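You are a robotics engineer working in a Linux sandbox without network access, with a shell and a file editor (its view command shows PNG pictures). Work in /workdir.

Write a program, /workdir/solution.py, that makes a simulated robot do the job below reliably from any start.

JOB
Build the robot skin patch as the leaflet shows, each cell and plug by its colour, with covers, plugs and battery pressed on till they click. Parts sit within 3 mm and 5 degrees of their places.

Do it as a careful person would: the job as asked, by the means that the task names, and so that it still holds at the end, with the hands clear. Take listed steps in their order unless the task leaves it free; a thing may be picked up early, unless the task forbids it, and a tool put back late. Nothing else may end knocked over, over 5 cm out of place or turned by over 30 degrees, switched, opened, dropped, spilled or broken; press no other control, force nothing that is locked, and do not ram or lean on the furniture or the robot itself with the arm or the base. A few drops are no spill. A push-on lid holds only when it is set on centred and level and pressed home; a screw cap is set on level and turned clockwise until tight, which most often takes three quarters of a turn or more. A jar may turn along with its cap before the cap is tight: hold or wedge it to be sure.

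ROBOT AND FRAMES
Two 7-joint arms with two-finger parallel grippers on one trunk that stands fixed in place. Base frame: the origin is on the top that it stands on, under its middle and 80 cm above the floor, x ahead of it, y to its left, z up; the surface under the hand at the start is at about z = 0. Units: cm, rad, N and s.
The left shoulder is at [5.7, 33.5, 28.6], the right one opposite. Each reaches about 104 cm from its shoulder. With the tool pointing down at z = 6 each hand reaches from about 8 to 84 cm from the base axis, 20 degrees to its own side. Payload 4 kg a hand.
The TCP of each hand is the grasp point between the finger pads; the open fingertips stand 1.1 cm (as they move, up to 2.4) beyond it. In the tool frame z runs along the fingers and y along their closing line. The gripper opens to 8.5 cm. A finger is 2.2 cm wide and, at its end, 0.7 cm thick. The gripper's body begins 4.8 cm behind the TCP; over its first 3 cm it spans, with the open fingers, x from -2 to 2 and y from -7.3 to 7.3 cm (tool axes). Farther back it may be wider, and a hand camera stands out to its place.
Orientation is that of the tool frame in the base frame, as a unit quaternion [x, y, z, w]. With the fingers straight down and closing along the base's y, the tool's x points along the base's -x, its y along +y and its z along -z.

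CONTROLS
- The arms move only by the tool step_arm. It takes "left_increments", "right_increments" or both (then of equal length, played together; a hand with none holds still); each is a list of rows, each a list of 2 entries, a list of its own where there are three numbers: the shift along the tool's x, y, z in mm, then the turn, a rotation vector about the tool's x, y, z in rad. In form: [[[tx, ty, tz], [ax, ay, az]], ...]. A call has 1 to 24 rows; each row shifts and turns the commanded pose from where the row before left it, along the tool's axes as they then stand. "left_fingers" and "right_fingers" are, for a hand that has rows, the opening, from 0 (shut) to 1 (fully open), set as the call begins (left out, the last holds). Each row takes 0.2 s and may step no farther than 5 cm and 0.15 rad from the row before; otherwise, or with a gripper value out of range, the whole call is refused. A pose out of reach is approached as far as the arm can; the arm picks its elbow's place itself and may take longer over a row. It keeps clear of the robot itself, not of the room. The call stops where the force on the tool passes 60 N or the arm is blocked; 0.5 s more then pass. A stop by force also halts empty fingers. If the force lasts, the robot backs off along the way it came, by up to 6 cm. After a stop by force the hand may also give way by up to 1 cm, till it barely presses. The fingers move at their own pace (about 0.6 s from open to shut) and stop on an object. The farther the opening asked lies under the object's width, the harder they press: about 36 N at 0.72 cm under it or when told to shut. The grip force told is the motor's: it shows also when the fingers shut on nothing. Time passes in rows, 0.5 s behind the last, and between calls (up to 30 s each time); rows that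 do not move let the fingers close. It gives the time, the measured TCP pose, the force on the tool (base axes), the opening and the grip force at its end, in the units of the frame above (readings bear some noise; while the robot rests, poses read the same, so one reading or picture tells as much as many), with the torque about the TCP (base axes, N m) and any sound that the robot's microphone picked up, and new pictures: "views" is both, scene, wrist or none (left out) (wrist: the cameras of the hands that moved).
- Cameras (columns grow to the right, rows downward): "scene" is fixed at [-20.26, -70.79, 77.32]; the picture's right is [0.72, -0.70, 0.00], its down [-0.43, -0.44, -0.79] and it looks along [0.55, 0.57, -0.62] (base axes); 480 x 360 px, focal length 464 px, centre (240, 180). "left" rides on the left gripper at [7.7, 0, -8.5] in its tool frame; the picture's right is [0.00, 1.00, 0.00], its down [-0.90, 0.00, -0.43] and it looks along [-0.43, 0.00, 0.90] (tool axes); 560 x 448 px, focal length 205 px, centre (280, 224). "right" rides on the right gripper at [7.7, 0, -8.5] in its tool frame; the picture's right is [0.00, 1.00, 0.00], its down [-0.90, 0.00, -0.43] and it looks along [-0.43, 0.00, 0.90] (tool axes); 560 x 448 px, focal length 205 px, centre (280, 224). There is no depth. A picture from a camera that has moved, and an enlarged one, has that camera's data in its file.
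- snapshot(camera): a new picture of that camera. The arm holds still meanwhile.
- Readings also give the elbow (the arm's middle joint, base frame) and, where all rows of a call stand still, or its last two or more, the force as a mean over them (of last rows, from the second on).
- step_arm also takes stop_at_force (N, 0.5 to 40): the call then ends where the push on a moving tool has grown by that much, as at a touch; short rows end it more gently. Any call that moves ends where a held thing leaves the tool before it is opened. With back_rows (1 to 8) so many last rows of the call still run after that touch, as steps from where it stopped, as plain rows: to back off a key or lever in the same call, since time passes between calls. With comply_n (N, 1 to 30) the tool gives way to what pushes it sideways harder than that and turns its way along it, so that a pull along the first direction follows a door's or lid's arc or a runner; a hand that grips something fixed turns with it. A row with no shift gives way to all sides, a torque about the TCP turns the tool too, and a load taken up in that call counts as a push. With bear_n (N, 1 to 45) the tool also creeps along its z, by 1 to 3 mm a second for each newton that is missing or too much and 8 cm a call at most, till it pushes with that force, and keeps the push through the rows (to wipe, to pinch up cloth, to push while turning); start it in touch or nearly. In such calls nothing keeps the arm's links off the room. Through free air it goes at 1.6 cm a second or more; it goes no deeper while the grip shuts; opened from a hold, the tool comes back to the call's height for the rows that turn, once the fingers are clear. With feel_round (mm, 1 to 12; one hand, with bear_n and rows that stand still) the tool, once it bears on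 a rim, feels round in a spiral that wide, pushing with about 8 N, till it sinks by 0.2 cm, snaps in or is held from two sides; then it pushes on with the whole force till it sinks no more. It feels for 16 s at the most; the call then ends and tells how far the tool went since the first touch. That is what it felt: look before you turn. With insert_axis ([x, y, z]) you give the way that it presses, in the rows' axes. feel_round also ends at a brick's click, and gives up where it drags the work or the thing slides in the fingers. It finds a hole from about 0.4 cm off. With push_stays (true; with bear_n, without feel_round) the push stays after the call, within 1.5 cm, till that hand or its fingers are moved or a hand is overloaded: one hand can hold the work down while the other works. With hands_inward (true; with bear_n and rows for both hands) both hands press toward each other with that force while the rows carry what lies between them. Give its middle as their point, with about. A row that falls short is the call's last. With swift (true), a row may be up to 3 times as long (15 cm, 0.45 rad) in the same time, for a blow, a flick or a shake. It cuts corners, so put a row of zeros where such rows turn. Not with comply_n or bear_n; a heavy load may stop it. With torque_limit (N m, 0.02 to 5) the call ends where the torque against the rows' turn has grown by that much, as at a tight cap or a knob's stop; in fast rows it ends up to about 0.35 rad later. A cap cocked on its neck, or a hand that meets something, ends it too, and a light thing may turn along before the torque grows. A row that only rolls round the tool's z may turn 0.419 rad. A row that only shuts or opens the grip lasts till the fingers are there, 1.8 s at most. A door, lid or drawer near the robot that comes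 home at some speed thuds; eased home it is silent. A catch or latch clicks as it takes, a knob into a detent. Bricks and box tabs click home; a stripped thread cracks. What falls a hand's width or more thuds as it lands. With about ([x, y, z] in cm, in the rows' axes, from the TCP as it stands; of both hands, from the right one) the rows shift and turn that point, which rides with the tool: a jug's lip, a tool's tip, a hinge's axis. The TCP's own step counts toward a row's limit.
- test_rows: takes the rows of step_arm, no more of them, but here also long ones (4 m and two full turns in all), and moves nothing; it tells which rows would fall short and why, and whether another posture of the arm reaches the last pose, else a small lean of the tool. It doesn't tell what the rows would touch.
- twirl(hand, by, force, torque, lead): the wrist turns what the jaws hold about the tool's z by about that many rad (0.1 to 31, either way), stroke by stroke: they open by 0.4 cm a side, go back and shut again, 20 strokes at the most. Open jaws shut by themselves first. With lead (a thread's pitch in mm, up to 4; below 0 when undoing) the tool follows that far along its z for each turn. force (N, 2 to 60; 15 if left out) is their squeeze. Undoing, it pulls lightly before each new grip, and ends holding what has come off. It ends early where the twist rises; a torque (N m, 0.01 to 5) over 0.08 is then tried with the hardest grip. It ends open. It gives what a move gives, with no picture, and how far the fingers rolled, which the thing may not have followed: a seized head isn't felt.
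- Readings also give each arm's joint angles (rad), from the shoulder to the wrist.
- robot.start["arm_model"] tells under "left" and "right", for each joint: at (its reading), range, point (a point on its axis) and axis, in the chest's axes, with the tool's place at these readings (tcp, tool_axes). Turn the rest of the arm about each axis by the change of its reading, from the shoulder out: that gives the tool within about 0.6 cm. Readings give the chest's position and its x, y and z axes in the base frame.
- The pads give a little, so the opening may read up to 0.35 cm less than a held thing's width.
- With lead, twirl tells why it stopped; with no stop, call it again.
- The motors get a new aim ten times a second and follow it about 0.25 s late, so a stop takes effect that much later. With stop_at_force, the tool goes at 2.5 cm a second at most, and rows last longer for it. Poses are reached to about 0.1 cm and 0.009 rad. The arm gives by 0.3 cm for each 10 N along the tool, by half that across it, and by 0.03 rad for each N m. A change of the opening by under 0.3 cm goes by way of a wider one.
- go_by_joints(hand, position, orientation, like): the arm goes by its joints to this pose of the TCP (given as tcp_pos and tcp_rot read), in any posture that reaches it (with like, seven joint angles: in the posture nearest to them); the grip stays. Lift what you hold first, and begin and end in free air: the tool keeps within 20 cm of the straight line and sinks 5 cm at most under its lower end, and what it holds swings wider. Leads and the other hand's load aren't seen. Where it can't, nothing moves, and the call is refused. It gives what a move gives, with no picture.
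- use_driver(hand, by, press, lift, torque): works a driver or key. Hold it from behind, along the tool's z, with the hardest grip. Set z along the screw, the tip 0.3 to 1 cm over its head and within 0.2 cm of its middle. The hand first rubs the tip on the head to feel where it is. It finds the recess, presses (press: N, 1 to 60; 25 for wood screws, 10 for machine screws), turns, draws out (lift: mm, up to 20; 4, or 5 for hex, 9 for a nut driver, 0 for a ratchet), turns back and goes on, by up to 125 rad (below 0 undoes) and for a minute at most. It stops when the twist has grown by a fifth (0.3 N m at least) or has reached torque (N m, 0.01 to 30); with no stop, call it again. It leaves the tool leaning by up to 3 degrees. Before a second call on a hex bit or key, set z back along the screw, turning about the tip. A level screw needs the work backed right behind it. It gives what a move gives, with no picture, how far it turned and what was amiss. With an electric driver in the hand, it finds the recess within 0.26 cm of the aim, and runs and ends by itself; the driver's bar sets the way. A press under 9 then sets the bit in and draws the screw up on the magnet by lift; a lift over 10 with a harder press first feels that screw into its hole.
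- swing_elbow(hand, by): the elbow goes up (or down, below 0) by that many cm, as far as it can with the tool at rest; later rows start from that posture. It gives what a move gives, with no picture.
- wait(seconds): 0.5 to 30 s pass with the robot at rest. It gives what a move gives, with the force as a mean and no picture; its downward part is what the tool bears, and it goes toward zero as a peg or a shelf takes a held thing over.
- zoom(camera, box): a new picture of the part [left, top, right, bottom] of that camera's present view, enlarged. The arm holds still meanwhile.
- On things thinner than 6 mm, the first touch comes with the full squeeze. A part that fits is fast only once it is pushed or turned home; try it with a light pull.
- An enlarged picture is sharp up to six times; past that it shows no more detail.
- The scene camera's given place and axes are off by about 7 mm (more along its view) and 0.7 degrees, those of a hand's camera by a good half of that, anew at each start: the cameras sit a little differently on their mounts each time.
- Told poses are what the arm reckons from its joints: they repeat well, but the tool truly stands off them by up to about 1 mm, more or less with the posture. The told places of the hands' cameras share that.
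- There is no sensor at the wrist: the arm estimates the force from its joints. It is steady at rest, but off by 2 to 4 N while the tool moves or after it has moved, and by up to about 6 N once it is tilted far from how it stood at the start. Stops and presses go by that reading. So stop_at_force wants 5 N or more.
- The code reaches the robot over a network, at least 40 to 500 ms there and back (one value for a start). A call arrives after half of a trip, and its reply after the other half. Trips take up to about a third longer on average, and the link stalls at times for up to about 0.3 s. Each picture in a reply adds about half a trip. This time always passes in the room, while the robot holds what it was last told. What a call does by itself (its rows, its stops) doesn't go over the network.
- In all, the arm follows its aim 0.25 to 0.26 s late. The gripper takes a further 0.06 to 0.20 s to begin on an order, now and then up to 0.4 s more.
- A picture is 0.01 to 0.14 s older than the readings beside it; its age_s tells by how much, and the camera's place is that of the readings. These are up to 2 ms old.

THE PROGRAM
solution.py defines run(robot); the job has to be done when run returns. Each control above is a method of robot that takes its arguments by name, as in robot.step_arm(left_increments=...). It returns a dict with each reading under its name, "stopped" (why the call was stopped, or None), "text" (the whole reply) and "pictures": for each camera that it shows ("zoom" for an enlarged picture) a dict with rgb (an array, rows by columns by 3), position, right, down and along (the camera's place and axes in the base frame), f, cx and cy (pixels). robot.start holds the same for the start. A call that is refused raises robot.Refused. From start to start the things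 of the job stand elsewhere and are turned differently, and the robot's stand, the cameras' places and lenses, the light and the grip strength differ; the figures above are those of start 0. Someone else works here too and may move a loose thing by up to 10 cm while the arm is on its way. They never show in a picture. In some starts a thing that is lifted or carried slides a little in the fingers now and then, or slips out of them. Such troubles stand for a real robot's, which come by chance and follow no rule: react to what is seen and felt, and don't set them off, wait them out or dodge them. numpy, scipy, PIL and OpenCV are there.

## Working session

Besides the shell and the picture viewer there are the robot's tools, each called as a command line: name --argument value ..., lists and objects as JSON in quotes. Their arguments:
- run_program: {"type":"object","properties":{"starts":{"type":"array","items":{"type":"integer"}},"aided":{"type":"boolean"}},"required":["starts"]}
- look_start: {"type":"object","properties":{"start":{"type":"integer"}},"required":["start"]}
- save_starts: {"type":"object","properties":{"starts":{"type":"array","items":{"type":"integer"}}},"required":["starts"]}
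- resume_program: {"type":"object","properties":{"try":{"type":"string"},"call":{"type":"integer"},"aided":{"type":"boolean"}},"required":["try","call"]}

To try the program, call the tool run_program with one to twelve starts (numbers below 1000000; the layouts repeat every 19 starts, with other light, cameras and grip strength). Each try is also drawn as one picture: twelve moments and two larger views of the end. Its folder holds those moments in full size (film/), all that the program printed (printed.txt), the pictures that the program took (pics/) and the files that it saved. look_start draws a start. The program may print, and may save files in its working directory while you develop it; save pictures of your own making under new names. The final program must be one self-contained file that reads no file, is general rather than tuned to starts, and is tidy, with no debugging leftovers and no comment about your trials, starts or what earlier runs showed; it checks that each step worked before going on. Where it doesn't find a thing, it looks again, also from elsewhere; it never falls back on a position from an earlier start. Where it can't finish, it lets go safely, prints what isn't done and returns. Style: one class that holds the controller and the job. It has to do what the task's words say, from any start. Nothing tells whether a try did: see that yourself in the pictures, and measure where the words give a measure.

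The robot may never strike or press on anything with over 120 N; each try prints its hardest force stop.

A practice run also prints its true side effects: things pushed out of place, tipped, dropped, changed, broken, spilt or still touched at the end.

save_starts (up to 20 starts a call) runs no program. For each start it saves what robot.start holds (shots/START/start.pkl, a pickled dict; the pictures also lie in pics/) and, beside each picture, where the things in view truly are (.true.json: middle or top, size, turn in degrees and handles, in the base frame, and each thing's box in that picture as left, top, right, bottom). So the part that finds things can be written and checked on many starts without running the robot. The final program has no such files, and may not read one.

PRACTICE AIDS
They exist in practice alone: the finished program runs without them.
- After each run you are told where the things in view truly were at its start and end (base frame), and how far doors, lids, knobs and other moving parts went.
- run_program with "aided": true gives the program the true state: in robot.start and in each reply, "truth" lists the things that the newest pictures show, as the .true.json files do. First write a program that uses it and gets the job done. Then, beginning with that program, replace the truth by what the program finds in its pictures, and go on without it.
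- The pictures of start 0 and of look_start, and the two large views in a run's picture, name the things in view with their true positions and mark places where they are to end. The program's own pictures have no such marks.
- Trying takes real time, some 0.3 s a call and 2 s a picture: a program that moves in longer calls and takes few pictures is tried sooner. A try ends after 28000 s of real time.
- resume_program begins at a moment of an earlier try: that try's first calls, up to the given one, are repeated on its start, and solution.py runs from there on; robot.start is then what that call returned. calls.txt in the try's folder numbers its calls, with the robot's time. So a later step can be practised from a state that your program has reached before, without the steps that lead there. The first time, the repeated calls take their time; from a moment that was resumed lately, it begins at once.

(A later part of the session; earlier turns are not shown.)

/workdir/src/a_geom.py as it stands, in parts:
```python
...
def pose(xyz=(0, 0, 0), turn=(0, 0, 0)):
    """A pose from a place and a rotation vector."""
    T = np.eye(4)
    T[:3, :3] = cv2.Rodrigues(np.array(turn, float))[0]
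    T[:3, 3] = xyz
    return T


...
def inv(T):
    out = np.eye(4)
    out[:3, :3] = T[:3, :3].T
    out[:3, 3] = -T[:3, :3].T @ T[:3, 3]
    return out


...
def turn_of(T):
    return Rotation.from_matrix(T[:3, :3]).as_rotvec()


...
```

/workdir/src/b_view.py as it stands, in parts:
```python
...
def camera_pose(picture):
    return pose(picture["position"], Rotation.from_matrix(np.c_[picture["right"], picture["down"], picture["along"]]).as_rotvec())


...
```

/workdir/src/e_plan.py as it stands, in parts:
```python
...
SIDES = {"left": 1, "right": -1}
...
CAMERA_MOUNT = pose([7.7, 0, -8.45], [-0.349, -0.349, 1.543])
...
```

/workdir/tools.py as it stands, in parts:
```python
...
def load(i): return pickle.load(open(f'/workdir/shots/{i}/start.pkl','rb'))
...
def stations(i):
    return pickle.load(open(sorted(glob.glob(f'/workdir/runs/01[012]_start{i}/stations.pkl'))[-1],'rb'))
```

```bash
cd /workdir && grep -n " J " runs/013_start0/log.txt | cut -c1-120; awk '/^== /{n++} n==2' runs/013_start0/log.txt | cut -c1-170;  awk '/^== /{n++} n==10' runs/013_start0/log.txt | cut -c1-170
```

```text
2:    c2 l t11.7 J [26.01, 53.96, 25.96] F[-3.0, -2.4, -0.3] w8.53   
4:    c4 r t24.7 J [25.99, -53.98, 25.96] F[-0.1, 0.7, -0.9] w8.53   
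6:    c6 r t32.3 J [27.98, -0.03, 23.98] F[0.8, 0.7, 0.0] w8.53   
39:    c26 r t65.9 J [27.98, -56.02, 23.97] F[0.9, 0.2, 1.1] w8.53   
46:    c31 l t82.4 J [28.24, 2.84, 24.05] F[-0.8, -0.7, -0.9] w8.53   
331:    c222 l t342.6 J [25.97, 54.0, 26.02] F[0.1, 0.2, -0.6] w3.48   
389:    c265 r t410.3 J [28.45, 0.88, 14.16] F[-1.1, -0.2, 1.5] w4.16   
598:    c410 r t631.2 J [27.97, -24.01, 24.0] F[1.1, 1.5, 0.3] w8.53   
847:    c580 r t887.3 J [26.03, -54.01, 26.04] F[1.2, 0.1, 0.0] w3.48   
== green cell [1.6, 0.0] c75
    c76 l t150.1 9 [30.76, 31.25, 10.45] F[-0.5, -2.3, -0.9] w3.48   
    c77 zoom #25
    c78 l t151.7 4 [29.24, 24.19, 10.52] F[-0.1, -0.5, 1.2] w3.48   
    c79 zoom #26
  seen green cell [29.2, 27.9, 1.4] t0 s0.61; black plug [24.6, 22.7, 2.3] t0 s0.71; holder [24.3, 25.3, 0.4] t22 s0.39; holder [24.7, 32.2, 0.9] t11 s0.29
  plan left 2.4 pick [29.59, 27.87, 3.91] tilt 9.0 yaw 1.0 place [28.37, 0.62, 4.71] tilt 9.0 yaw -59.4
    c80 l t153.8 1 [29.24, 24.19, 10.52] F[-0.5, -0.7, 1.0] w3.89 {'left_fingers': 0.4588235294117647}  
    c81 l t155.1 3 [29.57, 27.87, 8.42] F[-2.0, -1.5, 0.5] w3.89   
    c82 zoom #27
  fit pick s0.59 d[0.03, 0.02, 0.0] r[-0.0, 0.1, 0.0]
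    c83 l t156.2 2 [29.59, 27.89, 7.89] F[-1.8, -1.3, 0.5] w3.89   
    c84 l t158.5 9 [29.64, 27.93, 3.93] F[0.8, -2.3, -1.3] w3.89 {'stop_at_force': 7}  
    c85 l t159.7 1 [29.64, 27.93, 3.93] F[0.2, -2.4, -1.4] w3.0 {'left_fingers': 0.0}  
    c86 l t160.9 3 [29.61, 27.94, 5.93] F[0.3, -2.1, -0.1] w3.0   
    c87 l t163.9 12 [28.35, 0.61, 9.79] F[-0.5, -0.5, 0.2] w3.0   
    c88 zoom #28
  fit measure_grip s0.57 d[-0.0, 0.07, -0.02] r[-0.5, 0.1, 0.1]
    c89 zoom #29
  fit measure_slot s0.75 d[-0.02, -0.03, 0.04] r[0.0, -0.0, 0.0]
    c90 l t165.8 5 [28.41, 0.5, 6.1] F[-0.3, -1.8, 0.5] w3.0   
    c91 zoom #30
  fit measure_grip s0.56 d[-0.0, 0.01, -0.01] r[0.1, -0.1, -0.1]
    c92 l t166.9 2 [28.46, 0.49, 5.67] F[0.2, -3.2, 0.6] w3.0   
    c93 l t168.5 5 [28.39, 0.48, 5.09] F[-1.2, -1.2, -0.2] w3.0 {'stop_at_force': 7} STOP stopped in row 5 (left hand): the force on the tool changed by as much as was as
    c94 l t170.3 6 [28.37, 0.51, 5.05] F[-2.2, 0.9, 6.6] w3.0 {'bear_n': 8}  
    c95 l t172.1 6 [28.39, 0.51, 4.66] F[-3.2, 4.3, 18.8] w3.0 {'bear_n': 19}  
  seat ok togo [0.04, 0.03, -0.11] []
    c96 l t173.7 1 [28.37, 0.52, 4.67] F[-1.1, 0.1, -1.0] w3.48 {'left_fingers': 0.4117647058823529}  
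    c97 l t175.1 4 [28.37, 0.44, 7.2] F[-0.7, -1.7, -0.3] w3.48   
    c98 l t176.1 2 [28.39, 0.43, 11.23] F[-0.4, -2.1, 0.3] w3.48   
    c99 zoom #31
  fit measure_slot s0.67 d[-0.0, -0.03, 0.02] r[0.1, -0.0, 0.0]
  fit looks_seated s0.50 d[-0.05, 0.06, -0.11] r[1.0, 0.9, 0.1]
END green cell done try 1 cpu 18 real 226
== cover [-1.2, 4.8] c278
    c279 r t428.8 19 [29.75, -22.26, 10.6] F[0.1, -0.5, 0.3] w4.67   
    c280 zoom #83
    c281 r t430.4 4 [31.73, -29.2, 10.58] F[-0.3, 1.9, -1.7] w4.67   
    c282 zoom #84
  seen hub [22.8, -24.6, 1.5] t2 s0.42; cover [30.0, -25.9, 1.5] t1 s0.47; cover [29.6, -32.9, 1.5] t1 s0.49; battery [21.7, -35.1, 1.7] t0 s0.54
  plan right 1.4 pick [30.26, -25.67, 3.94] tilt 8.7 yaw 56.5 place [33.44, 4.11, 4.7] tilt 9.0 yaw 0.7
    c283 r t433.2 1 [31.72, -29.17, 10.58] F[-0.1, 1.6, -1.5] w5.08 {'right_fingers': 0.5952941176470589}  
    c284 r t435.2 7 [30.4, -25.72, 8.49] F[-1.8, 1.0, 0.6] w5.08   
    c285 zoom #85
  fit pick s0.61 d[-0.08, -0.05, -0.13] r[-0.5, -0.6, 0.1]
    c286 r t436.4 2 [30.17, -25.74, 7.85] F[0.1, 1.1, 1.3] w5.08   
    c287 r t438.9 10 [30.18, -25.64, 3.86] F[0.8, -0.5, 0.8] w5.08 {'stop_at_force': 7}  
    c288 r t440.4 1 [30.2, -25.63, 3.85] F[0.6, -0.6, 0.5] w4.16 {'right_fingers': 0.0}  
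    c289 r t441.6 3 [30.22, -25.63, 5.83] F[1.3, 2.5, 0.2] w4.16   
    c290 r t445.4 16 [33.45, 4.14, 9.75] F[1.2, 1.0, 0.6] w4.16   
    c291 zoom #86
  fit measure_grip s0.45 d[-0.4, -0.14, -0.09] r[-0.4, 2.3, 0.0]
    c292 r t446.7 2 [33.71, 4.17, 9.91] F[1.4, 1.8, -0.6] w4.16   
    c293 zoom #87
  fit measure_grip s0.41 d[-0.07, 0.01, -0.07] r[-0.2, 1.9, 0.5]
    c294 zoom #88
  fit measure_slot s0.55 d[0.05, -0.1, -0.03] r[0.2, 0.0, 0.0]
    c295 r t448.4 4 [33.7, 4.09, 7.19] F[1.4, 2.7, 2.2] w4.16   
    c296 zoom #89
  fit measure_grip s0.42 d[0.02, -0.01, 0.02] r[-0.1, -0.7, 0.0]
    c297 r t449.5 2 [33.72, 4.05, 6.75] F[-0.2, 1.6, 1.7] w4.16   
    c298 r t452.2 9 [33.73, 4.03, 5.3] F[0.2, 0.9, 0.2] w4.16 {'stop_at_force': 7} STOP stopped in row 9 (right hand): the force on the tool changed by as much as was ask
    c299 r t454.2 6 [33.82, 4.1, 5.11] F[-1.3, -0.1, 14.1] w4.16 {'bear_n': 14}  
    c300 r t456.0 6 [33.84, 4.14, 5.03] F[-2.4, -1.3, 18.1] w4.16 {'bear_n': 19}  
    c301 r t462.4 6 [33.48, 3.77, 4.62] F[0.9, 0.1, 0.4] w4.16 {'bear_n': 14, 'feel_round': 3} STOP stopped in row 6 (right hand): it sank and bears again, or is held fro
  seat ok togo [-0.26, -0.31, -0.23] ['snap']
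    c302 r t463.9 1 [33.48, 3.77, 4.61] F[0.6, 0.3, -0.2] w4.67 {'right_fingers': 0.548235294117647}  
    c303 r t465.2 4 [33.5, 3.64, 7.96] F[0.0, -0.1, -1.9] w4.67   
    c304 r t466.2 2 [33.47, 3.64, 11.91] F[-0.1, 1.2, -0.5] w4.67   
    c305 zoom #90
  fit measure_slot s0.56 d[0.01, -0.12, -0.02] r[0.0, -0.0, -0.0]
  fit looks_seated s0.65 d[-0.04, 0.02, -0.03] r[0.1, 0.4, 0.1]
END cover done try 1 cpu 32 real 738
```

```bash
cd /workdir && cat dev.py tools.py | head -90; grep -E "^==|measure_grip|seat " runs/013_start0/log.txt | cut -c1-100 | sed -n 28,80p
```

```text
import pickle, sys, time
from tools import *
def srcs(*names):
    return ''.join(open('/workdir/src/'+n+'.py').read() for n in names)
exec(srcs('a_geom','b_view','c_parts','d_find','e_plan'))
def mk(pic, corr=np.eye(4), width=None, white=None): return make_view(pic,corr,camera_pose(pic)@inv(CAMERA_MOUNT),[] if width is None else hand_solids(round(width,1)),white_of(pic['rgb']) if white is None else white)
def overlay(view, model, T, k=2, blockers=(), im=None, col=(0,255,255), crop=None):
    if im is None: im=cv2.resize(np.clip(255*(view.tones/255.)**.7,0,255).astype(np.uint8),None,fx=k,fy=k,interpolation=cv2.INTER_CUBIC)
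    s=scan_edges(view,model,T,0.05,list(blockers))
    if s:
        for p in project(view,apply(T,s.points)): cv2.circle(im,(int((p[0]*k-.5)*16),int((p[1]*k-.5)*16)),12,col,-1,cv2.LINE_AA,4)
    if crop and s:
        p=project(view,apply(T,s.points))*k; c=(p.min(0)+p.max(0))/2
        im=cv2.getRectSubPix(im,(crop,crop),(float(int(c[0]))-.5,float(int(c[1]))-.5))
    return im
def bundle(views, build, params, T, free, stiff=None, rounds=3, reach=.12, slack=.05, blockers=()):
    """fit shape parameters and pose; each view gets a small free offset"""
    params=dict(params)
    n=len(views); off=np.zeros((n,3))
    for r in range(rounds):
        m=build(**params)
        sc=[scan_edges(v,m,shifted(T,o),reach,list(blockers)) for v,o in zip(views,off)]
        base=m.edges[:,:3]; D=[]
        for k in free:
            e=build(**{**params,k:params[k]+1e-5}).edges[:,:3]
            if e.shape!=base.shape: e=2*base-build(**{**params,k:params[k]-1e-5}).edges[:,:3]
            D.append((e-base)/1e-5)
        D=np.array(D)
        x=np.zeros(6+3*n+len(free)); x[6:6+3*n]=off.ravel()
        for w in np.geomspace(reach/2,.012,5):
            def ms(x):
                T2=T@pose(x[:3],x[3:6]); out=[]
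                for i,s in enumerate(sc):
                    s.points=base[s.index]+np.tensordot(x[6+3*n:],D[:,s.index],1)
                    out.append(misses(s,shifted(T2,x[6+3*i:9+3*i])))
                return np.vstack(out)
            M=ms(x); W=np.vstack([s.weights for s in sc])*np.exp(-.5*(M/w)**2); W/=W.sum(1,keepdims=True)+.15
            x=least_squares(lambda x:np.r_[(ms(x)*np.sqrt(W)).ravel()/.03,x[6:6+3*n]/slack,x[6+3*n:]/.3],x).x
        T=T@pose(x[:3],x[3:6]); off=x[6:6+3*n].reshape(n,3)
        for k,d in zip(free,x[6+3*n:]): params[k]+=d
    return params,T,off
L=pickle.load(open('/workdir/runs/007_start0/exp1.pkl','rb'))
import pickle, json, numpy as np, cv2
from PIL import Image
def load(i): return pickle.load(open(f'/workdir/shots/{i}/start.pkl','rb'))
def sheet(ims, cols, name, scale=1.0):
    h=max(i.shape[0] for i in ims); w=max(i.shape[1] for i in ims)
    rows=(len(ims)+cols-1)//cols
    S=np.zeros((rows*h,cols*w,3),np.uint8)
    for k,i in enumerate(ims):
        S[k//cols*h:k//cols*h+i.shape[0],k%cols*w:k%cols*w+i.shape[1]]=i
    if scale!=1: S=cv2.resize(S,None,fx=scale,fy=scale,interpolation=cv2.INTER_AREA if scale<1 else cv2.INTER_CUBIC)
    Image.fromarray(S).save(name)
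import glob
def survey(i):
    return pickle.load(open(sorted(glob.glob(f'/workdir/runs/00[456]_start{i}/survey.pkl'))[-1],'rb'))
def proj(pic, P):
    d = np.asarray(P, float) - pic['position']
    z = d @ pic['along']
    return np.stack([pic['cx'] + pic['f'] * (d @ pic['right']) / z, pic['cy'] + pic['f'] * (d @ pic['down']) / z], -1)
def ortho(pic, c, yaw, z, w, h, k, grid=1):
    X, Y = np.meshgrid((np.arange(int(w*k))+.5)/k - w/2, h/2-(np.arange(int(h*k))+.5)/k)
    P = np.stack([c[0]+np.cos(yaw)*X-np.sin(yaw)*Y, c[1]+np.sin(yaw)*X+np.cos(yaw)*Y, np.full_like(X,z)],-1)
    uv = (proj(pic,P)-.5).astype(np.float32)
    im = cv2.remap(pic['rgb'], uv[...,0], uv[...,1], cv2.INTER_CUBIC)
    if grid:
        for x in np.arange(-int(w/2),int(w/2)+1,grid):
            for y in np.arange(-int(h/2),int(h/2)+1,grid):
                cv2.circle(im,(int((x+w/2)*k),int((h/2-y)*k)),1 if x and y else 2,(0,255,255),-1)
    return im
def loadpic(path):
    p = {k:(np.array(v) if isinstance(v,list) else v) for k,v in json.load(open(path+'.json')).items()}
    p['rgb'] = np.array(Image.open(path+'.png').convert('RGB'))
    return p
def stations(i):
    return pickle.load(open(sorted(glob.glob(f'/workdir/runs/01[012]_start{i}/stations.pkl'))[-1],'rb'))
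  fit measure_grip s0.55 d[0.0, -0.01, 0.03] r[0.0, 0.2, 0.1]
  seat ok togo [-0.03, -0.05, 0.01] []
== cover [-4.0, 0.0] c220
  fit measure_grip s0.58 d[-0.03, -0.31, 0.01] r[-0.3, 0.6, 0.6]
  fit measure_grip s0.60 d[0.01, -0.0, 0.0] r[0.3, -1.0, 0.3]
  fit measure_grip s0.62 d[0.0, 0.0, 0.0] r[-0.0, -0.0, -0.0]
  seat ok togo [-0.02, -0.41, -0.16] ['snap']
== cover [1.6, 0.0] c250
  fit measure_grip s0.58 d[0.04, 0.13, 0.02] r[0.4, 1.4, -0.2]
  fit measure_grip s0.59 d[-0.0, 0.0, 0.02] r[-0.1, 0.1, 0.0]
  seat ok togo [0.11, -0.1, -0.14] ['snap']
== cover [-1.2, 4.8] c278
  fit measure_grip s0.45 d[-0.4, -0.14, -0.09] r[-0.4, 2.3, 0.0]
  fit measure_grip s0.41 d[-0.07, 0.01, -0.07] r[-0.2, 1.9, 0.5]
  fit measure_grip s0.42 d[0.02, -0.01, 0.02] r[-0.1, -0.7, 0.0]
  seat ok togo [-0.26, -0.31, -0.23] ['snap']
== cover [-6.8, 4.8] c305
  fit measure_grip s0.57 d[0.05, -0.15, -0.03] r[0.5, 0.3, 0.3]
  fit measure_grip s0.55 d[0.0, -0.0, -0.01] r[-0.0, -0.1, 0.0]
  seat ok togo [-0.01, -0.39, -0.08] ['snap']
== cover [-9.6, 0.0] c330
  fit measure_grip s0.48 d[0.24, -0.14, -0.13] r[-1.4, -1.3, 1.0]
  fit measure_grip s0.59 d[-0.02, 0.05, 0.05] r[1.8, 1.0, 0.1]
  seat ok togo [0.13, -0.13, -0.05] ['snap']
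== cover [-6.8, -4.8] c353
  fit measure_grip s0.55 d[-0.25, -0.14, -0.05] r[-0.3, 1.2, 1.0]
  fit measure_grip s0.53 d[-0.01, -0.01, -0.02] r[-0.4, 0.6, 0.3]
  seat ok togo [-0.19, -0.28, -0.18] ['snap']
== cover [-1.2, -4.8] c378
  fit measure_grip s0.54 d[0.02, -0.2, -0.0] r[0.7, 0.2, 1.2]
  fit measure_grip s0.61 d[-0.0, 0.0, 0.0] r[-0.0, 0.2, -0.0]
  seat ok togo [-0.07, -0.42, -0.22] ['snap']
== hub [9.2, 2.8] c403
  fit measure_grip s0.64 d[-0.2, -0.12, 0.09] r[0.0, 0.5, 0.1]
  fit measure_grip s0.66 d[-0.0, -0.01, -0.0] r[-0.2, 0.0, 0.1]
  seat ok togo [-0.03, -0.33, -0.01] []
== red plug [9.2, -0.8] c441
  fit measure_grip s0.60 d[0.03, 0.13, 0.02] r[0.1, 0.5, 0.0]
  fit measure_grip s0.60 d[0.0, -0.02, 0.0] r[-0.2, -0.0, -0.0]
  seat ok togo [0.01, 0.01, 0.08] ['snap']
== yellow plug [9.2, 2.6] c465
  fit measure_grip s0.62 d[-0.04, 0.04, 0.04] r[-0.3, 0.8, 0.0]
  fit measure_grip s0.59 d[0.03, 0.0, 0.01] r[0.2, -0.0, -0.0]
  seat ok togo [0.04, 0.04, 0.12] ['snap']
== black plug [9.2, 6.0] c488
  fit measure_grip s0.61 d[0.18, -0.01, 0.26] r[0.3, 2.2, 0.0]
  fit measure_grip s0.61 d[-0.11, 0.03, -0.13] r[-0.2, -0.8, -0.0]
== black plug [9.2, 6.0] c507
  fit measure_grip s0.62 d[0.12, 0.01, 0.21] r[-0.1, 0.4, -0.0]
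  fit measure_grip s0.58 d[-0.05, 0.02, -0.06] r[0.0, -0.1, -0.0]
== black plug [9.2, 6.0] c526
  fit measure_grip s0.60 d[0.07, 0.02, 0.19] r[-0.1, 0.4, -0.0]
  fit measure_grip s0.58 d[-0.0, 0.0, -0.0] r[0.1, 0.1, 0.0]
```

```bash
cd /workdir && grep -E "^CARRIER" runs/013_start0/log.txt; for n in 8 11 14 15; do awk -v k=$n '/^== /{n++} n==k' runs/013_start0/log.txt | grep -vE "zoom|seen" | awk '/plan/{print} /measure_grip/{f=1} f' | cut -c1-130; done
```

```text
CARRIER right True [28.22, 2.84, 1.42] tilt 0.0 yaw -89.3 corr [-0.18, 0.13, -0.37] [-0.28, -0.31, -0.1]
CARRIER left True [28.15, 2.56, 1.42] tilt 0.0 yaw -89.4 corr [-0.02, 0.15, 0.18] [0.09, 0.17, 0.06]
  plan right 1.3 pick [30.37, -18.91, 3.73] tilt 0.3 yaw 56.4 place [28.17, 6.84, 4.63] tilt 0.0 yaw 60.7
  fit measure_grip s0.58 d[-0.03, -0.31, 0.01] r[-0.3, 0.6, 0.6]
    c237 r t363.5 2 [28.16, 7.11, 9.6] F[1.8, 0.6, 0.9] w4.16   
  fit measure_grip s0.60 d[0.01, -0.0, 0.0] r[0.3, -1.0, 0.3]
  fit measure_slot s0.55 d[0.0, -0.07, -0.03] r[0.1, 0.0, 0.0]
    c240 r t365.2 4 [28.13, 7.04, 6.88] F[2.2, 1.4, 2.7] w4.16   
  fit measure_grip s0.62 d[0.0, 0.0, 0.0] r[-0.0, -0.0, -0.0]
    c242 r t366.3 2 [28.21, 7.05, 6.45] F[1.3, 1.3, 1.2] w4.16   
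    c243 r t368.0 9 [28.21, 7.12, 5.75] F[1.7, 2.5, 2.4] w4.16 {'stop_at_force': 7} STOP stopped in row 6 (right hand): the force 
    c244 r t369.8 6 [28.23, 7.17, 4.92] F[-0.9, 0.6, 12.3] w4.16 {'bear_n': 14}  
    c245 r t371.5 6 [28.28, 7.18, 4.83] F[-1.8, -0.3, 18.1] w4.16 {'bear_n': 19}  
    c246 r t379.2 6 [28.19, 6.67, 4.43] F[0.2, 0.9, 0.0] w4.16 {'bear_n': 14, 'feel_round': 3} STOP stopped in row 6 (right hand):
  seat ok togo [-0.02, -0.41, -0.16] ['snap']
    c247 r t380.2 1 [28.2, 6.68, 4.43] F[1.2, 0.8, -0.7] w4.67 {'right_fingers': 0.548235294117647}  
    c248 r t381.6 4 [28.24, 6.63, 7.7] F[-0.4, 1.4, -1.3] w4.67   
    c249 r t382.5 2 [28.18, 6.64, 11.74] F[-0.6, 1.8, 0.0] w4.67   
  fit measure_slot s0.53 d[-0.02, -0.04, -0.01] r[0.1, 0.1, -0.0]
  fit looks_seated s0.59 d[-0.05, -0.01, -0.07] r[-0.2, 0.3, -0.6]
END cover done try 1 cpu 28 real 568
  plan right 1.0 pick [37.43, -26.48, 3.77] tilt 0.4 yaw -3.5 place [32.99, 9.7, 4.63] tilt 0.0 yaw 60.7
  fit measure_grip s0.57 d[0.05, -0.15, -0.03] r[0.5, 0.3, 0.3]
  fit measure_slot s0.57 d[0.04, -0.12, -0.05] r[0.1, -0.0, -0.1]
    c320 r t485.7 4 [32.97, 9.67, 6.89] F[0.8, 0.4, 0.4] w4.16   
  fit measure_grip s0.55 d[0.0, -0.0, -0.01] r[-0.0, -0.1, 0.0]
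    c322 r t486.9 2 [33.0, 9.74, 6.54] F[1.1, 1.2, 0.7] w4.16   
    c323 r t489.2 9 [32.92, 9.76, 5.09] F[0.5, 0.2, 2.5] w4.16 {'stop_at_force': 7} STOP stopped in row 9 (right hand): the force 
    c324 r t491.0 6 [32.98, 9.84, 5.01] F[-0.7, -2.0, 13.6] w4.16 {'bear_n': 14}  
    c325 r t492.7 6 [33.01, 9.88, 4.93] F[-0.8, -3.3, 18.3] w4.16 {'bear_n': 19}  
    c326 r t500.3 6 [32.97, 9.36, 4.55] F[2.5, -0.2, 1.2] w4.16 {'bear_n': 14, 'feel_round': 3} STOP stopped in row 6 (right hand)
  seat ok togo [-0.01, -0.39, -0.08] ['snap']
    c327 r t501.4 1 [32.97, 9.35, 4.54] F[2.6, -0.7, 0.1] w4.67 {'right_fingers': 0.548235294117647}  
    c328 r t502.8 4 [33.0, 9.35, 7.87] F[0.8, 1.5, 0.0] w4.67   
    c329 r t503.8 2 [32.95, 9.41, 11.84] F[-0.6, 1.0, 0.2] w4.67   
  fit measure_slot s0.57 d[0.0, -0.13, -0.05] r[0.0, 0.0, -0.0]
  fit looks_seated s0.62 d[-0.02, 0.01, -0.0] r[-0.2, 0.2, -0.5]
END cover done try 1 cpu 33 real 812
  plan right 2.2 pick [36.14, -42.96, 4.15] tilt 1.3 yaw -22.6 place [23.36, 3.98, 4.93] tilt 0.0 yaw 60.7
  fit measure_grip s0.54 d[0.02, -0.2, -0.0] r[0.7, 0.2, 1.2]
  fit measure_slot s0.58 d[0.03, -0.03, 0.01] r[0.2, 0.0, 0.0]
    c393 r t598.2 4 [23.48, 4.2, 7.17] F[-1.7, 2.9, 1.2] w4.16   
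  fit measure_grip s0.61 d[-0.0, 0.0, 0.0] r[-0.0, 0.2, -0.0]
    c395 r t599.4 2 [23.37, 4.09, 6.78] F[-1.4, 2.2, 0.2] w4.16   
    c396 r t601.8 9 [23.44, 4.15, 5.36] F[2.0, 3.3, 1.9] w4.16 {'stop_at_force': 7} STOP stopped in row 9 (right hand): the force 
    c397 r t603.6 6 [23.52, 4.28, 5.22] F[1.2, 2.4, 14.3] w4.16 {'bear_n': 14}  
    c398 r t605.4 6 [23.56, 4.35, 4.98] F[1.4, 1.0, 18.5] w4.16 {'bear_n': 19}  
    c399 r t616.2 6 [23.27, 3.76, 4.72] F[-0.4, -1.1, 3.4] w4.16 {'bear_n': 14, 'feel_round': 3} STOP stopped in row 6 (right hand
  seat ok togo [-0.07, -0.42, -0.22] ['snap']
    c400 r t617.1 1 [23.27, 3.77, 4.72] F[0.8, 0.4, 1.0] w4.67 {'right_fingers': 0.548235294117647}  
    c401 r t618.7 4 [23.19, 3.8, 8.06] F[0.8, 0.2, -0.6] w4.67   
    c402 r t619.7 2 [23.25, 3.8, 12.06] F[0.8, 2.9, 1.1] w4.67   
  fit measure_slot s0.58 d[0.03, -0.01, 0.02] r[0.2, -0.1, 0.0]
  fit looks_seated s0.61 d[-0.03, -0.05, -0.06] r[-0.5, 0.3, -1.2]
END cover done try 1 cpu 39 real 1044
  plan right 2.2 pick [22.83, -24.48, 3.86] tilt 26.4 yaw 83.1 place [31.24, -6.32, 4.66] tilt 27.0 yaw 0.7
  fit measure_grip s0.64 d[-0.2, -0.12, 0.09] r[0.0, 0.5, 0.1]
  fit measure_slot s0.65 d[-0.04, -0.04, 0.02] r[0.1, -0.0, 0.1]
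    c431 r t666.2 5 [31.33, -6.31, 5.88] F[-0.9, -0.9, -0.8] w4.0   
  fit measure_grip s0.66 d[-0.0, -0.01, -0.0] r[-0.2, 0.0, 0.1]
    c433 r t667.3 2 [31.38, -6.27, 5.49] F[-0.8, -1.0, 0.2] w4.0   
    c434 r t668.8 5 [31.41, -6.22, 5.11] F[0.0, -1.0, 1.5] w4.0 {'stop_at_force': 7} STOP stopped in row 5 (right hand): the force
    c435 r t670.5 6 [31.41, -6.22, 5.1] F[-0.8, -2.2, 7.8] w4.0 {'bear_n': 8}  
    c436 r t672.3 6 [31.43, -6.25, 5.02] F[-2.2, -3.6, 17.8] w4.0 {'bear_n': 19}  
    c437 r t688.9 6 [31.35, -6.57, 4.57] F[-2.2, 0.4, 2.2] w4.0 {'bear_n': 14, 'feel_round': 3} STOP stopped in row 6 (right hand)
  seat ok togo [-0.03, -0.33, -0.01] []
    c438 r t690.4 1 [31.35, -6.57, 4.56] F[-2.1, 0.1, 1.2] w4.51 {'right_fingers': 0.5294117647058824}  
    c439 r t691.8 4 [31.34, -6.54, 7.86] F[-1.7, -2.2, -0.6] w4.51   
    c440 r t692.7 2 [31.38, -6.55, 11.81] F[-1.3, -1.3, 0.7] w4.51   
  fit measure_slot s0.65 d[-0.03, -0.06, 0.01] r[0.2, -0.0, 0.1]
  fit looks_seated s0.76 d[0.04, -0.05, 0.03] r[0.1, -0.2, 0.0]
END hub done try 1 cpu 48 real 1179
```

```bash
cd /workdir && python - <<'E'
import json,pickle,re
from dev import *
for t in json.load(open(glob.glob('shots/0/pics/*scene.true.json')[0] if glob.glob('shots/0/pics/*scene.true.json') else glob.glob('shots/0/**/*.true.json',recursive=True)[0])):
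    if 'carrier' in str(t).lower()[:80]: print(t)
P=pickle.load(open('runs/013_start0/pics.pkl','rb'))
st=load(0)
def tool(d,h): return pose(d[h+'_tcp_pos'],Rotation.from_quat(d[h+'_tcp_rot']).as_rotvec())
M={h:inv(tool(st,h))@camera_pose(st['pictures'][h]) for h in SIDES}
print(np.round(M['right'][:3,3],3),np.round(M['left'][:3,3],3))
log=open('runs/013_start0/log.txt').read()
pos={int(m[1]):eval(m[2]) for m in re.finditer(r'c(\d+) [lr] t\S+ \S+ (\[.*?\])',log)}
for i in list(range(0,16))+list(range(68,80)):
    p=P[i]; T=camera_pose(p['pic'])@inv(M[p['hand']])
    k=max(n for n in pos if n<p['n'])
    print(i,p['ctx'],p['hand'],np.round(T[:3,3]-pos[k],2),pos[k], 'f',round(p['pic']['f']),p['pic'].get('age_s'))
E
sed -n 1,40p runs/013_start0/log.txt | grep -E "fit|CARR" | cut -c1-150
```

```text
[ 7.623  0.11  -8.365] [ 7.65  -0.053 -8.5  ]
0 find_carrier right [0.12 0.26 0.01] [28.02, 0.01, 24.0] f 328 0.104
1 find_carrier right [-0.02  0.05 -0.  ] [28.37, 2.53, 17.04] f 328 0.103
2 find_carrier right [-0.03  0.28 -0.01] [28.34, 2.55, 17.03] f 328 0.084
3 find_carrier right [0.17 0.19 0.01] [28.41, 2.51, 16.97] f 328 0.093
4 survey right [ 0.09  0.29 -0.01] [28.03, 0.03, 24.05] f 328 0.088
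5 survey right [0.11 0.27 0.01] [27.99, -13.94, 24.01] f 328 0.107
6 survey right [0.1  0.29 0.03] [27.97, -27.95, 24.0] f 328 0.103
7 survey right [ 0.11  0.28 -0.01] [28.0, -42.05, 24.02] f 328 0.078
8 survey right [0.12 0.27 0.03] [28.03, -55.96, 23.99] f 328 0.099
9 find_carrier left [ 0.08 -0.1  -0.01] [28.25, 2.84, 23.93] f 328 0.101
10 find_carrier left [ 0.1  -0.04 -0.01] [28.28, 2.63, 17.5] f 328 0.106
11 find_carrier left [ 0.02 -0.1   0.04] [28.29, 2.63, 17.49] f 328 0.101
12 find_carrier left [0.04 0.   0.  ] [28.3, 2.61, 17.53] f 328 0.109
13 survey left [ 0.06 -0.1   0.  ] [28.01, 0.02, 24.01] f 328 0.098
14 survey left [ 0.05 -0.12  0.  ] [27.96, 14.09, 23.99] f 328 0.107
15 survey left [ 0.07 -0.1   0.01] [27.96, 28.0, 23.97] f 328 0.107
68 fill right [ 0.05  0.28 -0.06] [29.2, -15.32, 10.58] f 520 0.088
69 fill right [ 0.05  0.29 -0.03] [32.86, -21.62, 10.6] f 520 0.082
70 pick right [-0.02  0.27 -0.01] [30.3, -18.96, 8.19] f 788 0.082
71 measure_grip right [-0.04  0.23 -0.02] [28.09, 6.8, 9.62] f 640 0.087
72 measure_grip right [-0.06  0.26 -0.04] [28.16, 7.11, 9.6] f 645 0.089
73 measure_slot right [-0.06  0.26 -0.04] [28.16, 7.11, 9.6] f 419 0.086
74 measure_grip right [-0.02  0.27 -0.  ] [28.13, 7.04, 6.88] f 645 0.11
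75 measure_slot right [-0.02  0.27  0.01] [28.18, 6.64, 11.74] f 464 0.107
76 fill right [ 0.06  0.29 -0.01] [37.52, -15.07, 10.39] f 522 0.107
77 fill right [ 0.03  0.3  -0.03] [40.48, -21.64, 10.35] f 524 0.094
78 pick right [ 0.13  0.24 -0.02] [41.81, -16.27, 8.05] f 801 0.093
79 measure_grip right [-0.09  0.09  0.  ] [28.37, 0.91, 9.69] f 644 0.083
  fit find_carrier s0.67 d[-0.23, 0.21, -0.46] r[-0.2, -0.3, -0.2]
  fit find_carrier s0.67 d[-0.25, 0.21, -0.46] r[-0.0, -0.3, -0.2]
  fit find_carrier s0.80 d[-0.25, 0.19, -0.41] r[-0.2, -0.2, -0.2]
  fit find_carrier s0.67 d[-0.24, 0.18, -0.41] r[-0.2, -0.3, -0.2]
  fit find_carrier s0.67 d[-0.23, 0.18, -0.42] r[-0.1, -0.3, -0.3]
  fit find_carrier s0.68 d[-0.22, 0.19, -0.43] r[0.2, -0.3, -0.3]
  fit find_carrier s0.80 d[-0.14, 0.68, -0.03] r[0.7, 0.6, -0.1]
  fit find_carrier s0.80 d[-0.0, 0.0, 0.0] r[0.0, 0.0, 0.0]
  fit find_carrier s0.80 d[0.19, 0.22, -0.04] r[0.4, -0.2, -0.0]
  fit find_carrier s0.80 d[0.0, 0.0, 0.0] r[0.0, -0.0, 0.0]
  fit find_carrier s0.79 d[-0.33, 0.1, 0.01] r[-0.1, 0.3, -0.0]
  fit find_carrier s0.79 d[0.0, 0.0, 0.0] r[-0.0, -0.0, -0.0]
CARRIER right True [28.22, 2.84, 1.42] tilt 0.0 yaw -89.3 corr [-0.18, 0.13, -0.37] [-0.28, -0.31, -0.1]
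```

```bash
cd /workdir && python - <<'E'
import json,pickle,re
from dev import *
P=pickle.load(open('runs/013_start0/pics.pkl','rb'))
st=load(0)
def tool(d,h): return pose(d[h+'_tcp_pos'],Rotation.from_quat(d[h+'_tcp_rot']).as_rotvec())
M={h:inv(tool(st,h))@camera_pose(st['pictures'][h]) for h in SIDES}
print({k:(v if k!='rgb' else 0) for k,v in st['pictures']['right'].items()}); print(st['right_tcp_pos'],st['right_tcp_rot'])
print({k:(v if k!='rgb' else 0) for k,v in P[70]['pic'].items()})
log=open('runs/013_start0/log.txt').read()
pos={int(m[1]):eval(m[2]) for m in re.finditer(r'c(\d+) [lr] t\S+ \S+ (\[.*?\])',log)}
for h in SIDES:
    A=[];b=[]
    for p in P:
        if p['hand']!=h: continue
        T=camera_pose(p['pic'])@inv(M[h]); k=max(n for n in pos if n<p['n'])
        A.append(np.c_[np.eye(3),T[:3,:3]]); b.append(T[:3,3]-pos[k])
    A=np.vstack(A+[np.eye(6)*.01]); b=np.r_[np.ravel(b),np.zeros(6)]
    x=np.linalg.lstsq(A,b,rcond=None)[0]; print(h,'base',np.round(x[:3],3),'tool',np.round(x[3:],3),'rms',np.round((A@x-b)[:-6].reshape(-1,3).std(0),3))
for i in range(19):
    st=load(i); print(i,[np.round((inv(tool(st,h))@camera_pose(st['pictures'][h]))[:3,3],2).tolist() for h in SIDES])
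E
cat start0/pics/000_right.json | head -30; ls shots/0 shots/0/pics 2>/dev/null | head
```

```text
{'position': array([ 35.99, -14.61,  35.11]), 'right': array([1.0e-04, 1.0e+00, 2.6e-03]), 'down': array([ 0.9023, -0.0012,  0.4312]), 'along': array([ 0.4312,  0.0023, -0.9023]), 'f': 205.0, 'cx': 280.0, 'cy': 224.0, 'age_s': 0.095, 'rgb': 0}
[43.63, -14.72, 26.76] [0.0, 1.0, 0.0, 0.001]
{'position': array([ 34.62, -12.44,  16.56]), 'right': array([ 0.8339, -0.552 , -0.004 ]), 'down': array([-0.4975, -0.7546,  0.4277]), 'along': array([-0.2392, -0.3546, -0.9039]), 'f': 788.4, 'cx': 272.9, 'cy': 219.6, 'age_s': 0.082, 'rgb': 0}
left base [ 0.041 -0.049  0.033] tool [0.018 0.05  0.027] rms [0.017 0.019 0.019]
right base [ 0.051  0.143 -0.081] tool [ 0.052 -0.129 -0.076] rms [0.017 0.018 0.02 ]
0 [[7.65, -0.05, -8.5], [7.62, 0.11, -8.37]]
1 [[7.74, -0.05, -8.49], [7.6, -0.07, -8.35]]
2 [[7.58, -0.03, -8.51], [7.76, 0.13, -8.37]]
3 [[7.7, -0.1, -8.48], [7.57, 0.08, -8.35]]
4 [[7.72, -0.07, -8.48], [7.53, -0.07, -8.39]]
5 [[7.61, -0.04, -8.48], [7.73, 0.13, -8.37]]
6 [[7.68, 0.11, -8.48], [7.76, -0.12, -8.34]]
7 [[7.64, 0.07, -8.48], [7.84, -0.06, -8.34]]
8 [[7.61, -0.04, -8.48], [7.72, 0.16, -8.34]]
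9 [[7.7, -0.08, -8.47], [7.57, 0.09, -8.36]]
10 [[7.78, 0.01, -8.49], [7.56, -0.1, -8.33]]
11 [[7.73, 0.06, -8.47], [7.73, -0.12, -8.4]]
12 [[7.65, -0.08, -8.49], [7.59, 0.09, -8.37]]
13 [[7.67, -0.09, -8.48], [7.63, 0.1, -8.35]]
14 [[7.9, -0.04, -8.44], [7.54, -0.13, -8.36]]
15 [[7.6, -0.04, -8.47], [7.77, 0.13, -8.36]]
16 [[7.67, -0.09, -8.48], [7.58, 0.08, -8.36]]
17 [[7.7, 0.06, -8.46], [7.76, -0.08, -8.38]]
18 [[7.63, -0.08, -8.5], [7.61, 0.22, -8.33]]
{"position": [35.99, -14.61, 35.11], "right": [0.0001, 1.0, 0.0026], "down": [0.9023, -0.0012, 0.4312], "along": [0.4312, 0.0023, -0.9023], "f": 205.0, "cx": 280.0, "cy": 224.0, "age_s": 0.095}shots/0:
pics
start.pkl

shots/0/pics:
000_left.json
000_left.png
000_left.true.json
000_right.json
000_right.png
```

```bash
cd /workdir && python - <<'E'
import json
d=json.load(open('shots/0/pics/000_scene.true.json'))
print(type(d), list(d)[:5] if isinstance(d,dict) else '')
for t in (d if isinstance(d,list) else d.get('things',d)):
    print(str(t)[:210])
E
```

```text
<class 'dict'> ['time_s', 'things']
{'name': 'skin carrier', 'centre': [28.1, 2.6, 1.0], 'size': [25.0, 19.0, 1.9], 'yaw': -90.0, 'tilt': 0, 'foot_top_z': [0.0, 1.9], 'box': [116, 170, 203, 236]}
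{'name': 'range cell', 'centre': [27.5, 33.3, 1.5], 'size': [3.0, 3.5, 1.8], 'yaw': 5.0, 'tilt': 0, 'foot_top_z': [0.6, 2.5], 'box': [102, 150, 115, 161]}
{'name': 'force cell', 'centre': [38.4, 29.1, 1.5], 'size': [3.0, 3.5, 1.8], 'yaw': -90.0, 'tilt': 0, 'foot_top_z': [0.6, 2.5], 'box': [143, 142, 155, 152]}
{'name': 'heat cell', 'centre': [33.7, 46.0, 1.5], 'size': [3.0, 3.5, 1.8], 'yaw': -104.0, 'tilt': 0, 'foot_top_z': [0.6, 2.5], 'box': [99, 126, 110, 135]}
{'name': 'force cell', 'centre': [27.7, 41.9, 1.5], 'size': [3.0, 3.5, 1.8], 'yaw': -175.0, 'tilt': 0, 'foot_top_z': [0.6, 2.5], 'box': [88, 138, 100, 148]}
{'name': 'force cell', 'centre': [29.2, 27.9, 1.5], 'size': [3.0, 3.5, 1.8], 'yaw': -89.0, 'tilt': 0, 'foot_top_z': [0.6, 2.5], 'box': [118, 156, 130, 167]}
{'name': 'range cell', 'centre': [38.3, 35.9, 1.5], 'size': [3.0, 3.5, 1.8], 'yaw': -90.0, 'tilt': 0, 'foot_top_z': [0.6, 2.5], 'box': [130, 133, 141, 143]}
{'name': 'heat cell', 'centre': [33.3, 21.7, 1.5], 'size': [3.0, 3.5, 1.8], 'yaw': -97.0, 'tilt': 0, 'foot_top_z': [0.6, 2.5], 'box': [143, 159, 155, 170]}
{'name': 'skin hub', 'centre': [22.7, -24.7, 1.5], 'size': [4.0, 10.8, 1.8], 'yaw': -7.0, 'tilt': 0, 'foot_top_z': [0.6, 2.4], 'box': [224, 264, 259, 305]}
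{'name': 'cell cover', 'centre': [40.8, -17.8, 1.4], 'size': [4.2, 4.8, 1.9], 'yaw': -12.0, 'tilt': 13, 'foot_top_z': [-0.2, 3.0], 'box': [260, 216, 281, 232]}
{'name': 'cell cover', 'centre': [37.3, -26.6, 1.5], 'size': [4.2, 4.8, 1.9], 'yaw': -94.0, 'tilt': 0, 'foot_top_z': [0.6, 2.5], 'box': [278, 240, 299, 261]}
{'name': 'cell cover', 'centre': [38.6, -34.8, 1.5], 'size': [4.2, 4.8, 1.9], 'yaw': -70.0, 'tilt': 0, 'foot_top_z': [0.6, 2.5], 'box': [310, 258, 333, 278]}
{'name': 'cell cover', 'centre': [36.0, -43.1, 1.5], 'size': [4.2, 4.8, 1.9], 'yaw': 67.0, 'tilt': 0, 'foot_top_z': [0.6, 2.5], 'box': [334, 285, 357, 309]}
{'name': 'cell cover', 'centre': [30.3, -19.1, 1.5], 'size': [4.2, 4.8, 1.9], 'yaw': -94.0, 'tilt': 0, 'foot_top_z': [0.6, 2.5], 'box': [236, 238, 253, 258]}
{'name': 'cell cover', 'centre': [29.8, -26.1, 1.5], 'size': [4.2, 4.8, 1.9], 'yaw': -94.0, 'tilt': 0, 'foot_top_z': [0.6, 2.5], 'box': [253, 256, 275, 277]}
{'name': 'cell cover', 'centre': [29.3, -33.1, 1.5], 'size': [4.2, 4.8, 1.9], 'yaw': -94.0, 'tilt': 0, 'foot_top_z': [0.6, 2.5], 'box': [275, 275, 298, 298]}
```

```bash
cd /workdir && cat src/collect.py; sed -n 1,34p src/expx.py; python - <<'E'
from dev import *
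def tool(d,h): return pose(d[h+'_tcp_pos'],Rotation.from_quat(d[h+'_tcp_rot']).as_rotvec())
for i in range(19):
    st=load(i); print(i,[(np.round(turn_of(inv(CAMERA_MOUNT)@inv(tool(st,h))@camera_pose(st['pictures'][h]))*1000).tolist(), round(np.degrees(np.arctan2(*tool(st,h)[1::-1,0])))) for h in SIDES], st['pictures']['left']['f'])
s=stations(0); print(type(s), (s[0].keys() if isinstance(s[0],dict) else [type(x) for x in s[0]]) if isinstance(s,list) else s.keys())
E
```

```text
    def relief(self, posts=True): return make_relief([],[],50,posts)
def white_of(rgb): return np.ones(3)
import pickle
def run(robot):
    b=SkinPatchBuilder(robot); log=[]; f=open('log.txt','w')
    oc=b.call
    def call(control,**a):
        r=oc(control,**a)
        if control=='zoom': log.append(dict(hand=a['camera'],pic=r['pictures']['zoom'],width=b.width(a['camera']),tag=b.tag))
        else: print(control,r['t'],r['stopped'],r['left_tcp_pos'],r['right_tcp_pos'],np.round(r['left_joint angles'],1),np.round(r['right_joint angles'],1),file=f)
        return r
    b.call=call
    b.unfold()
    for hand,side in SIDES.items():
        for y in (58,44,28,12,0):
            b.tag=y; print(b.travel(hand,tool_down([28,y*side,24],0)),file=f); b.picture(hand)
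    b.take_turn('left')
    pickle.dump(dict(log=log,mounts=b.mounts),open('stations.pkl','wb')); f.close()
import pickle
def mat(rep,h):
    T=np.eye(4); T[:3,:3]=Rotation.from_quat(rep[h+'_tcp_rot']).as_matrix(); T[:3,3]=rep[h+'_tcp_pos']; return T
def ik(h,T):
    S=np.array([6,33 if h=='left' else -33,28.58]); L1,L2,L3=42.08,31.43,30.95
    w=T[:3,3]-L3*T[:3,2]-S; d=np.linalg.norm(w)
    a4=np.arccos(np.clip((d*d-L1*L1-L2*L2)/(2*L1*L2),-1,1)); a1=np.arctan2(w[1],w[0])
    a2=np.arccos(w[2]/d)-np.arctan2(L2*np.sin(a4),L1+L2*np.cos(a4))
    R=(inv(spin(a1)@lean(a2+a4))@T@spin(np.pi))[:3,:3]
    a5,a6,a7=Rotation.from_matrix(R).as_euler('ZYZ')
    s=1 if h=='left' else -1
    return np.array([-s*a1,a2,0,a4,s*a5,a6,s*a7])
class X:
    def __init__(s,r): s.r=r; s.last=r.start; s.log=[]
    def jump(s,h,T,like=None):
        q=ik(h,T) if like is None else like
        t=s.last['t']
        s.last=s.r.go_by_joints(hand=h,position=T[:3,3].tolist(),orientation=Rotation.from_matrix(T[:3,:3]).as_quat().tolist(),like=list(map(float,q)))
        print('jump',h,round(s.last['t']-t,1),np.round(gap(mat(s.last,h),T),3),np.round(s.last[h+'_joint angles']-q,2),file=s.f)
    def go(s,h,T,zeros=1,**kw):
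        A=mat(s.last,h); d,a=gap(A,T); n=int(max(1,np.ceil(d/4),np.ceil(a/.13))); rv=turn_of(inv(A)@T); rows=[]
        for k in range(n):
            R=(A@pose(turn=rv*k/n))[:3,:3]; rows.append([(R.T@(T[:3,3]-A[:3,3])/n*10).tolist(),(rv/n).tolist()])
        rows+=[[[0,0,0],[0,0,0]]]*zeros
        s.last=s.r.step_arm(**{h+'_increments':rows},**kw)
        print('go',h,round(d,2),np.round(mat(s.last,h)[:3,3]-T[:3,3],2),np.round(turn_of(mat(s.last,h)@inv(T)),3),s.last['stopped'],file=s.f)
    def wait(s,t=.5): s.last=s.r.wait(seconds=t)
    def shot(s,h,P=None,k=6,tag=''):
        if P is None: box=[120,0,440,256] if k==1.75 else [0,0,560,448]
        else:
            q=apply(inv(mat(s.last,h)@pose([7.7,0,-8.45],[-.349,-.349,1.543])),P); u=280+205*q[0]/q[2]; v=224+205*q[1]/q[2]
            w,hh=560/k,448/k; l=min(max(u-w/2,0),560-w); t=min(max(v-hh/2,0),448-hh); box=[l,t,l+w,t+hh]
        pic=s.r.zoom(camera=h,box=box)['pictures']['zoom']
        s.log.append(dict(hand=h,tag=tag,pic=pic,move={k:v for k,v in s.last.items() if k not in('pictures','truth')}))
0 [([1.0, 2.0, 0.0], 180), ([1.0, 2.0, 1.0], 180)] 205.0
1 [([-0.0, 1.0, 0.0], 180), ([-1.0, 0.0, 1.0], 180)] 205.0
2 [([3.0, 0.0, 1.0], -180), ([3.0, -1.0, 1.0], 180)] 205.0
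3 [([3.0, 2.0, 1.0], -180), ([2.0, 1.0, 0.0], 180)] 205.0
4 [([-0.0, 0.0, -0.0], -180), ([-0.0, -0.0, 0.0], 180)] 205.0
5 [([1.0, 0.0, -0.0], 180), ([1.0, 0.0, 0.0], 180)] 205.0
6 [([-0.0, -2.0, -1.0], 180), ([-1.0, -2.0, -1.0], 180)] 205.0
7 [([1.0, 1.0, 1.0], -180), ([-0.0, 1.0, 1.0], 180)] 205.0
8 [([0.0, 1.0, -1.0], 180), ([1.0, 0.0, -0.0], 180)] 205.0
9 [([-0.0, 1.0, 0.0], 180), ([-0.0, 1.0, 0.0], 180)] 205.0
10 [([0.0, 0.0, -1.0], 180), ([-0.0, 1.0, -1.0], 180)] 205.0
11 [([1.0, -1.0, -0.0], 180), ([2.0, -2.0, 1.0], 180)] 205.0
12 [([-1.0, -1.0, -2.0], -180), ([1.0, 0.0, -1.0], -180)] 205.0
13 [([1.0, -0.0, -1.0], 180), ([0.0, 0.0, 0.0], 180)] 205.0
14 [([1.0, 1.0, 1.0], 180), ([2.0, 3.0, 1.0], 180)] 205.0
15 [([-2.0, 0.0, -2.0], 180), ([-0.0, 1.0, -2.0], 180)] 205.0
16 [([3.0, -1.0, 1.0], 180), ([2.0, -1.0, -1.0], 180)] 205.0
17 [([1.0, -0.0, -0.0], 180), ([1.0, 0.0, -0.0], 180)] 205.0
18 [([-2.0, -0.0, -0.0], 180), ([-1.0, -1.0, -1.0], 180)] 205.0
<class 'dict'> dict_keys(['log', 'mounts'])
```

```bash
cd /workdir && ls runs/*/*.pkl | grep -v -E "survey|stations"; python - <<'E'
from dev import *
def tool(d,h): return pose(d[h+'_tcp_pos'],Rotation.from_quat(d[h+'_tcp_rot']).as_rotvec())
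for f in sorted(glob.glob('runs/*/exp*.pkl')):
    L=pickle.load(open(f,'rb'))
    if isinstance(L,dict): L=L.get('log',[])
    for h in SIDES:
        A=[];b=[];c=[]
        for p in L:
            if not isinstance(p,dict) or p.get('hand')!=h or 'move' not in p: continue
            T=camera_pose(p['pic'])@inv(CAMERA_MOUNT); U=tool(p['move'],h)
            A.append(np.c_[np.eye(3),T[:3,:3]]); b.append(T[:3,3]-U[:3,3]); c.append(turn_of(T@inv(U))*1000)
        if len(A)<6: continue
        n=len(A); A=np.vstack(A+[np.eye(6)*.03])
        for name,b in (('pos',b),('mrad',c)):
            b=np.r_[np.ravel(b),np.zeros(6)]
            x=np.linalg.lstsq(A,b,rcond=None)[0]; print(f[5:8],h,n,name,'base',np.round(x[:3],2),'tool',np.round(x[3:],2),'rms',np.round((A@x-b)[:-6].reshape(-1,3).std(0),3))
E
```

```text
runs/007_start0/exp1.pkl
runs/008_start0/exp2.pkl
runs/009_start0/exp2.pkl
runs/013_start0/pics.pkl
007 left 22 pos base [ 0.03 -0.06  0.06] tool [0.   0.   0.02] rms [0.016 0.018 0.024]
007 left 22 mrad base [ 2.89  1.03 -1.  ] tool [-0.42  0.29 -1.64] rms [0.637 0.873 0.831]
007 right 20 pos base [ 0.05  0.14 -0.11] tool [-0.02  0.01 -0.01] rms [0.016 0.013 0.024]
007 right 20 mrad base [3.01 1.63 0.49] tool [ 0.49  0.26 -0.85] rms [0.767 0.861 0.686]
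008 left 16 pos base [ 0.02 -0.07  0.16] tool [-0.01 -0.01  0.11] rms [0.014 0.012 0.012]
008 left 16 mrad base [2.63 0.55 7.02] tool [ 0.69 -0.46  6.09] rms [0.806 0.613 0.709]
008 right 24 pos base [ 0.05  0.14 -0.14] tool [-0.03  0.01 -0.04] rms [0.016 0.014 0.021]
008 right 24 mrad base [3.65 1.52 1.77] tool [-0.05  0.    1.21] rms [0.73  0.836 0.602]
009 left 16 pos base [ 0.04 -0.05 -0.02] tool [-0.02  0.   -0.07] rms [0.014 0.012 0.02 ]
009 left 16 mrad base [2.24 0.16 6.71] tool [ 0.69 -0.36  5.62] rms [0.637 0.546 0.689]
009 right 24 pos base [ 0.02  0.14 -0.05] tool [0.01 0.02 0.03] rms [0.019 0.019 0.019]
009 right 24 mrad base [2.68 1.13 0.03] tool [ 0.31  0.18 -1.18] rms [0.849 0.804 0.927]
```

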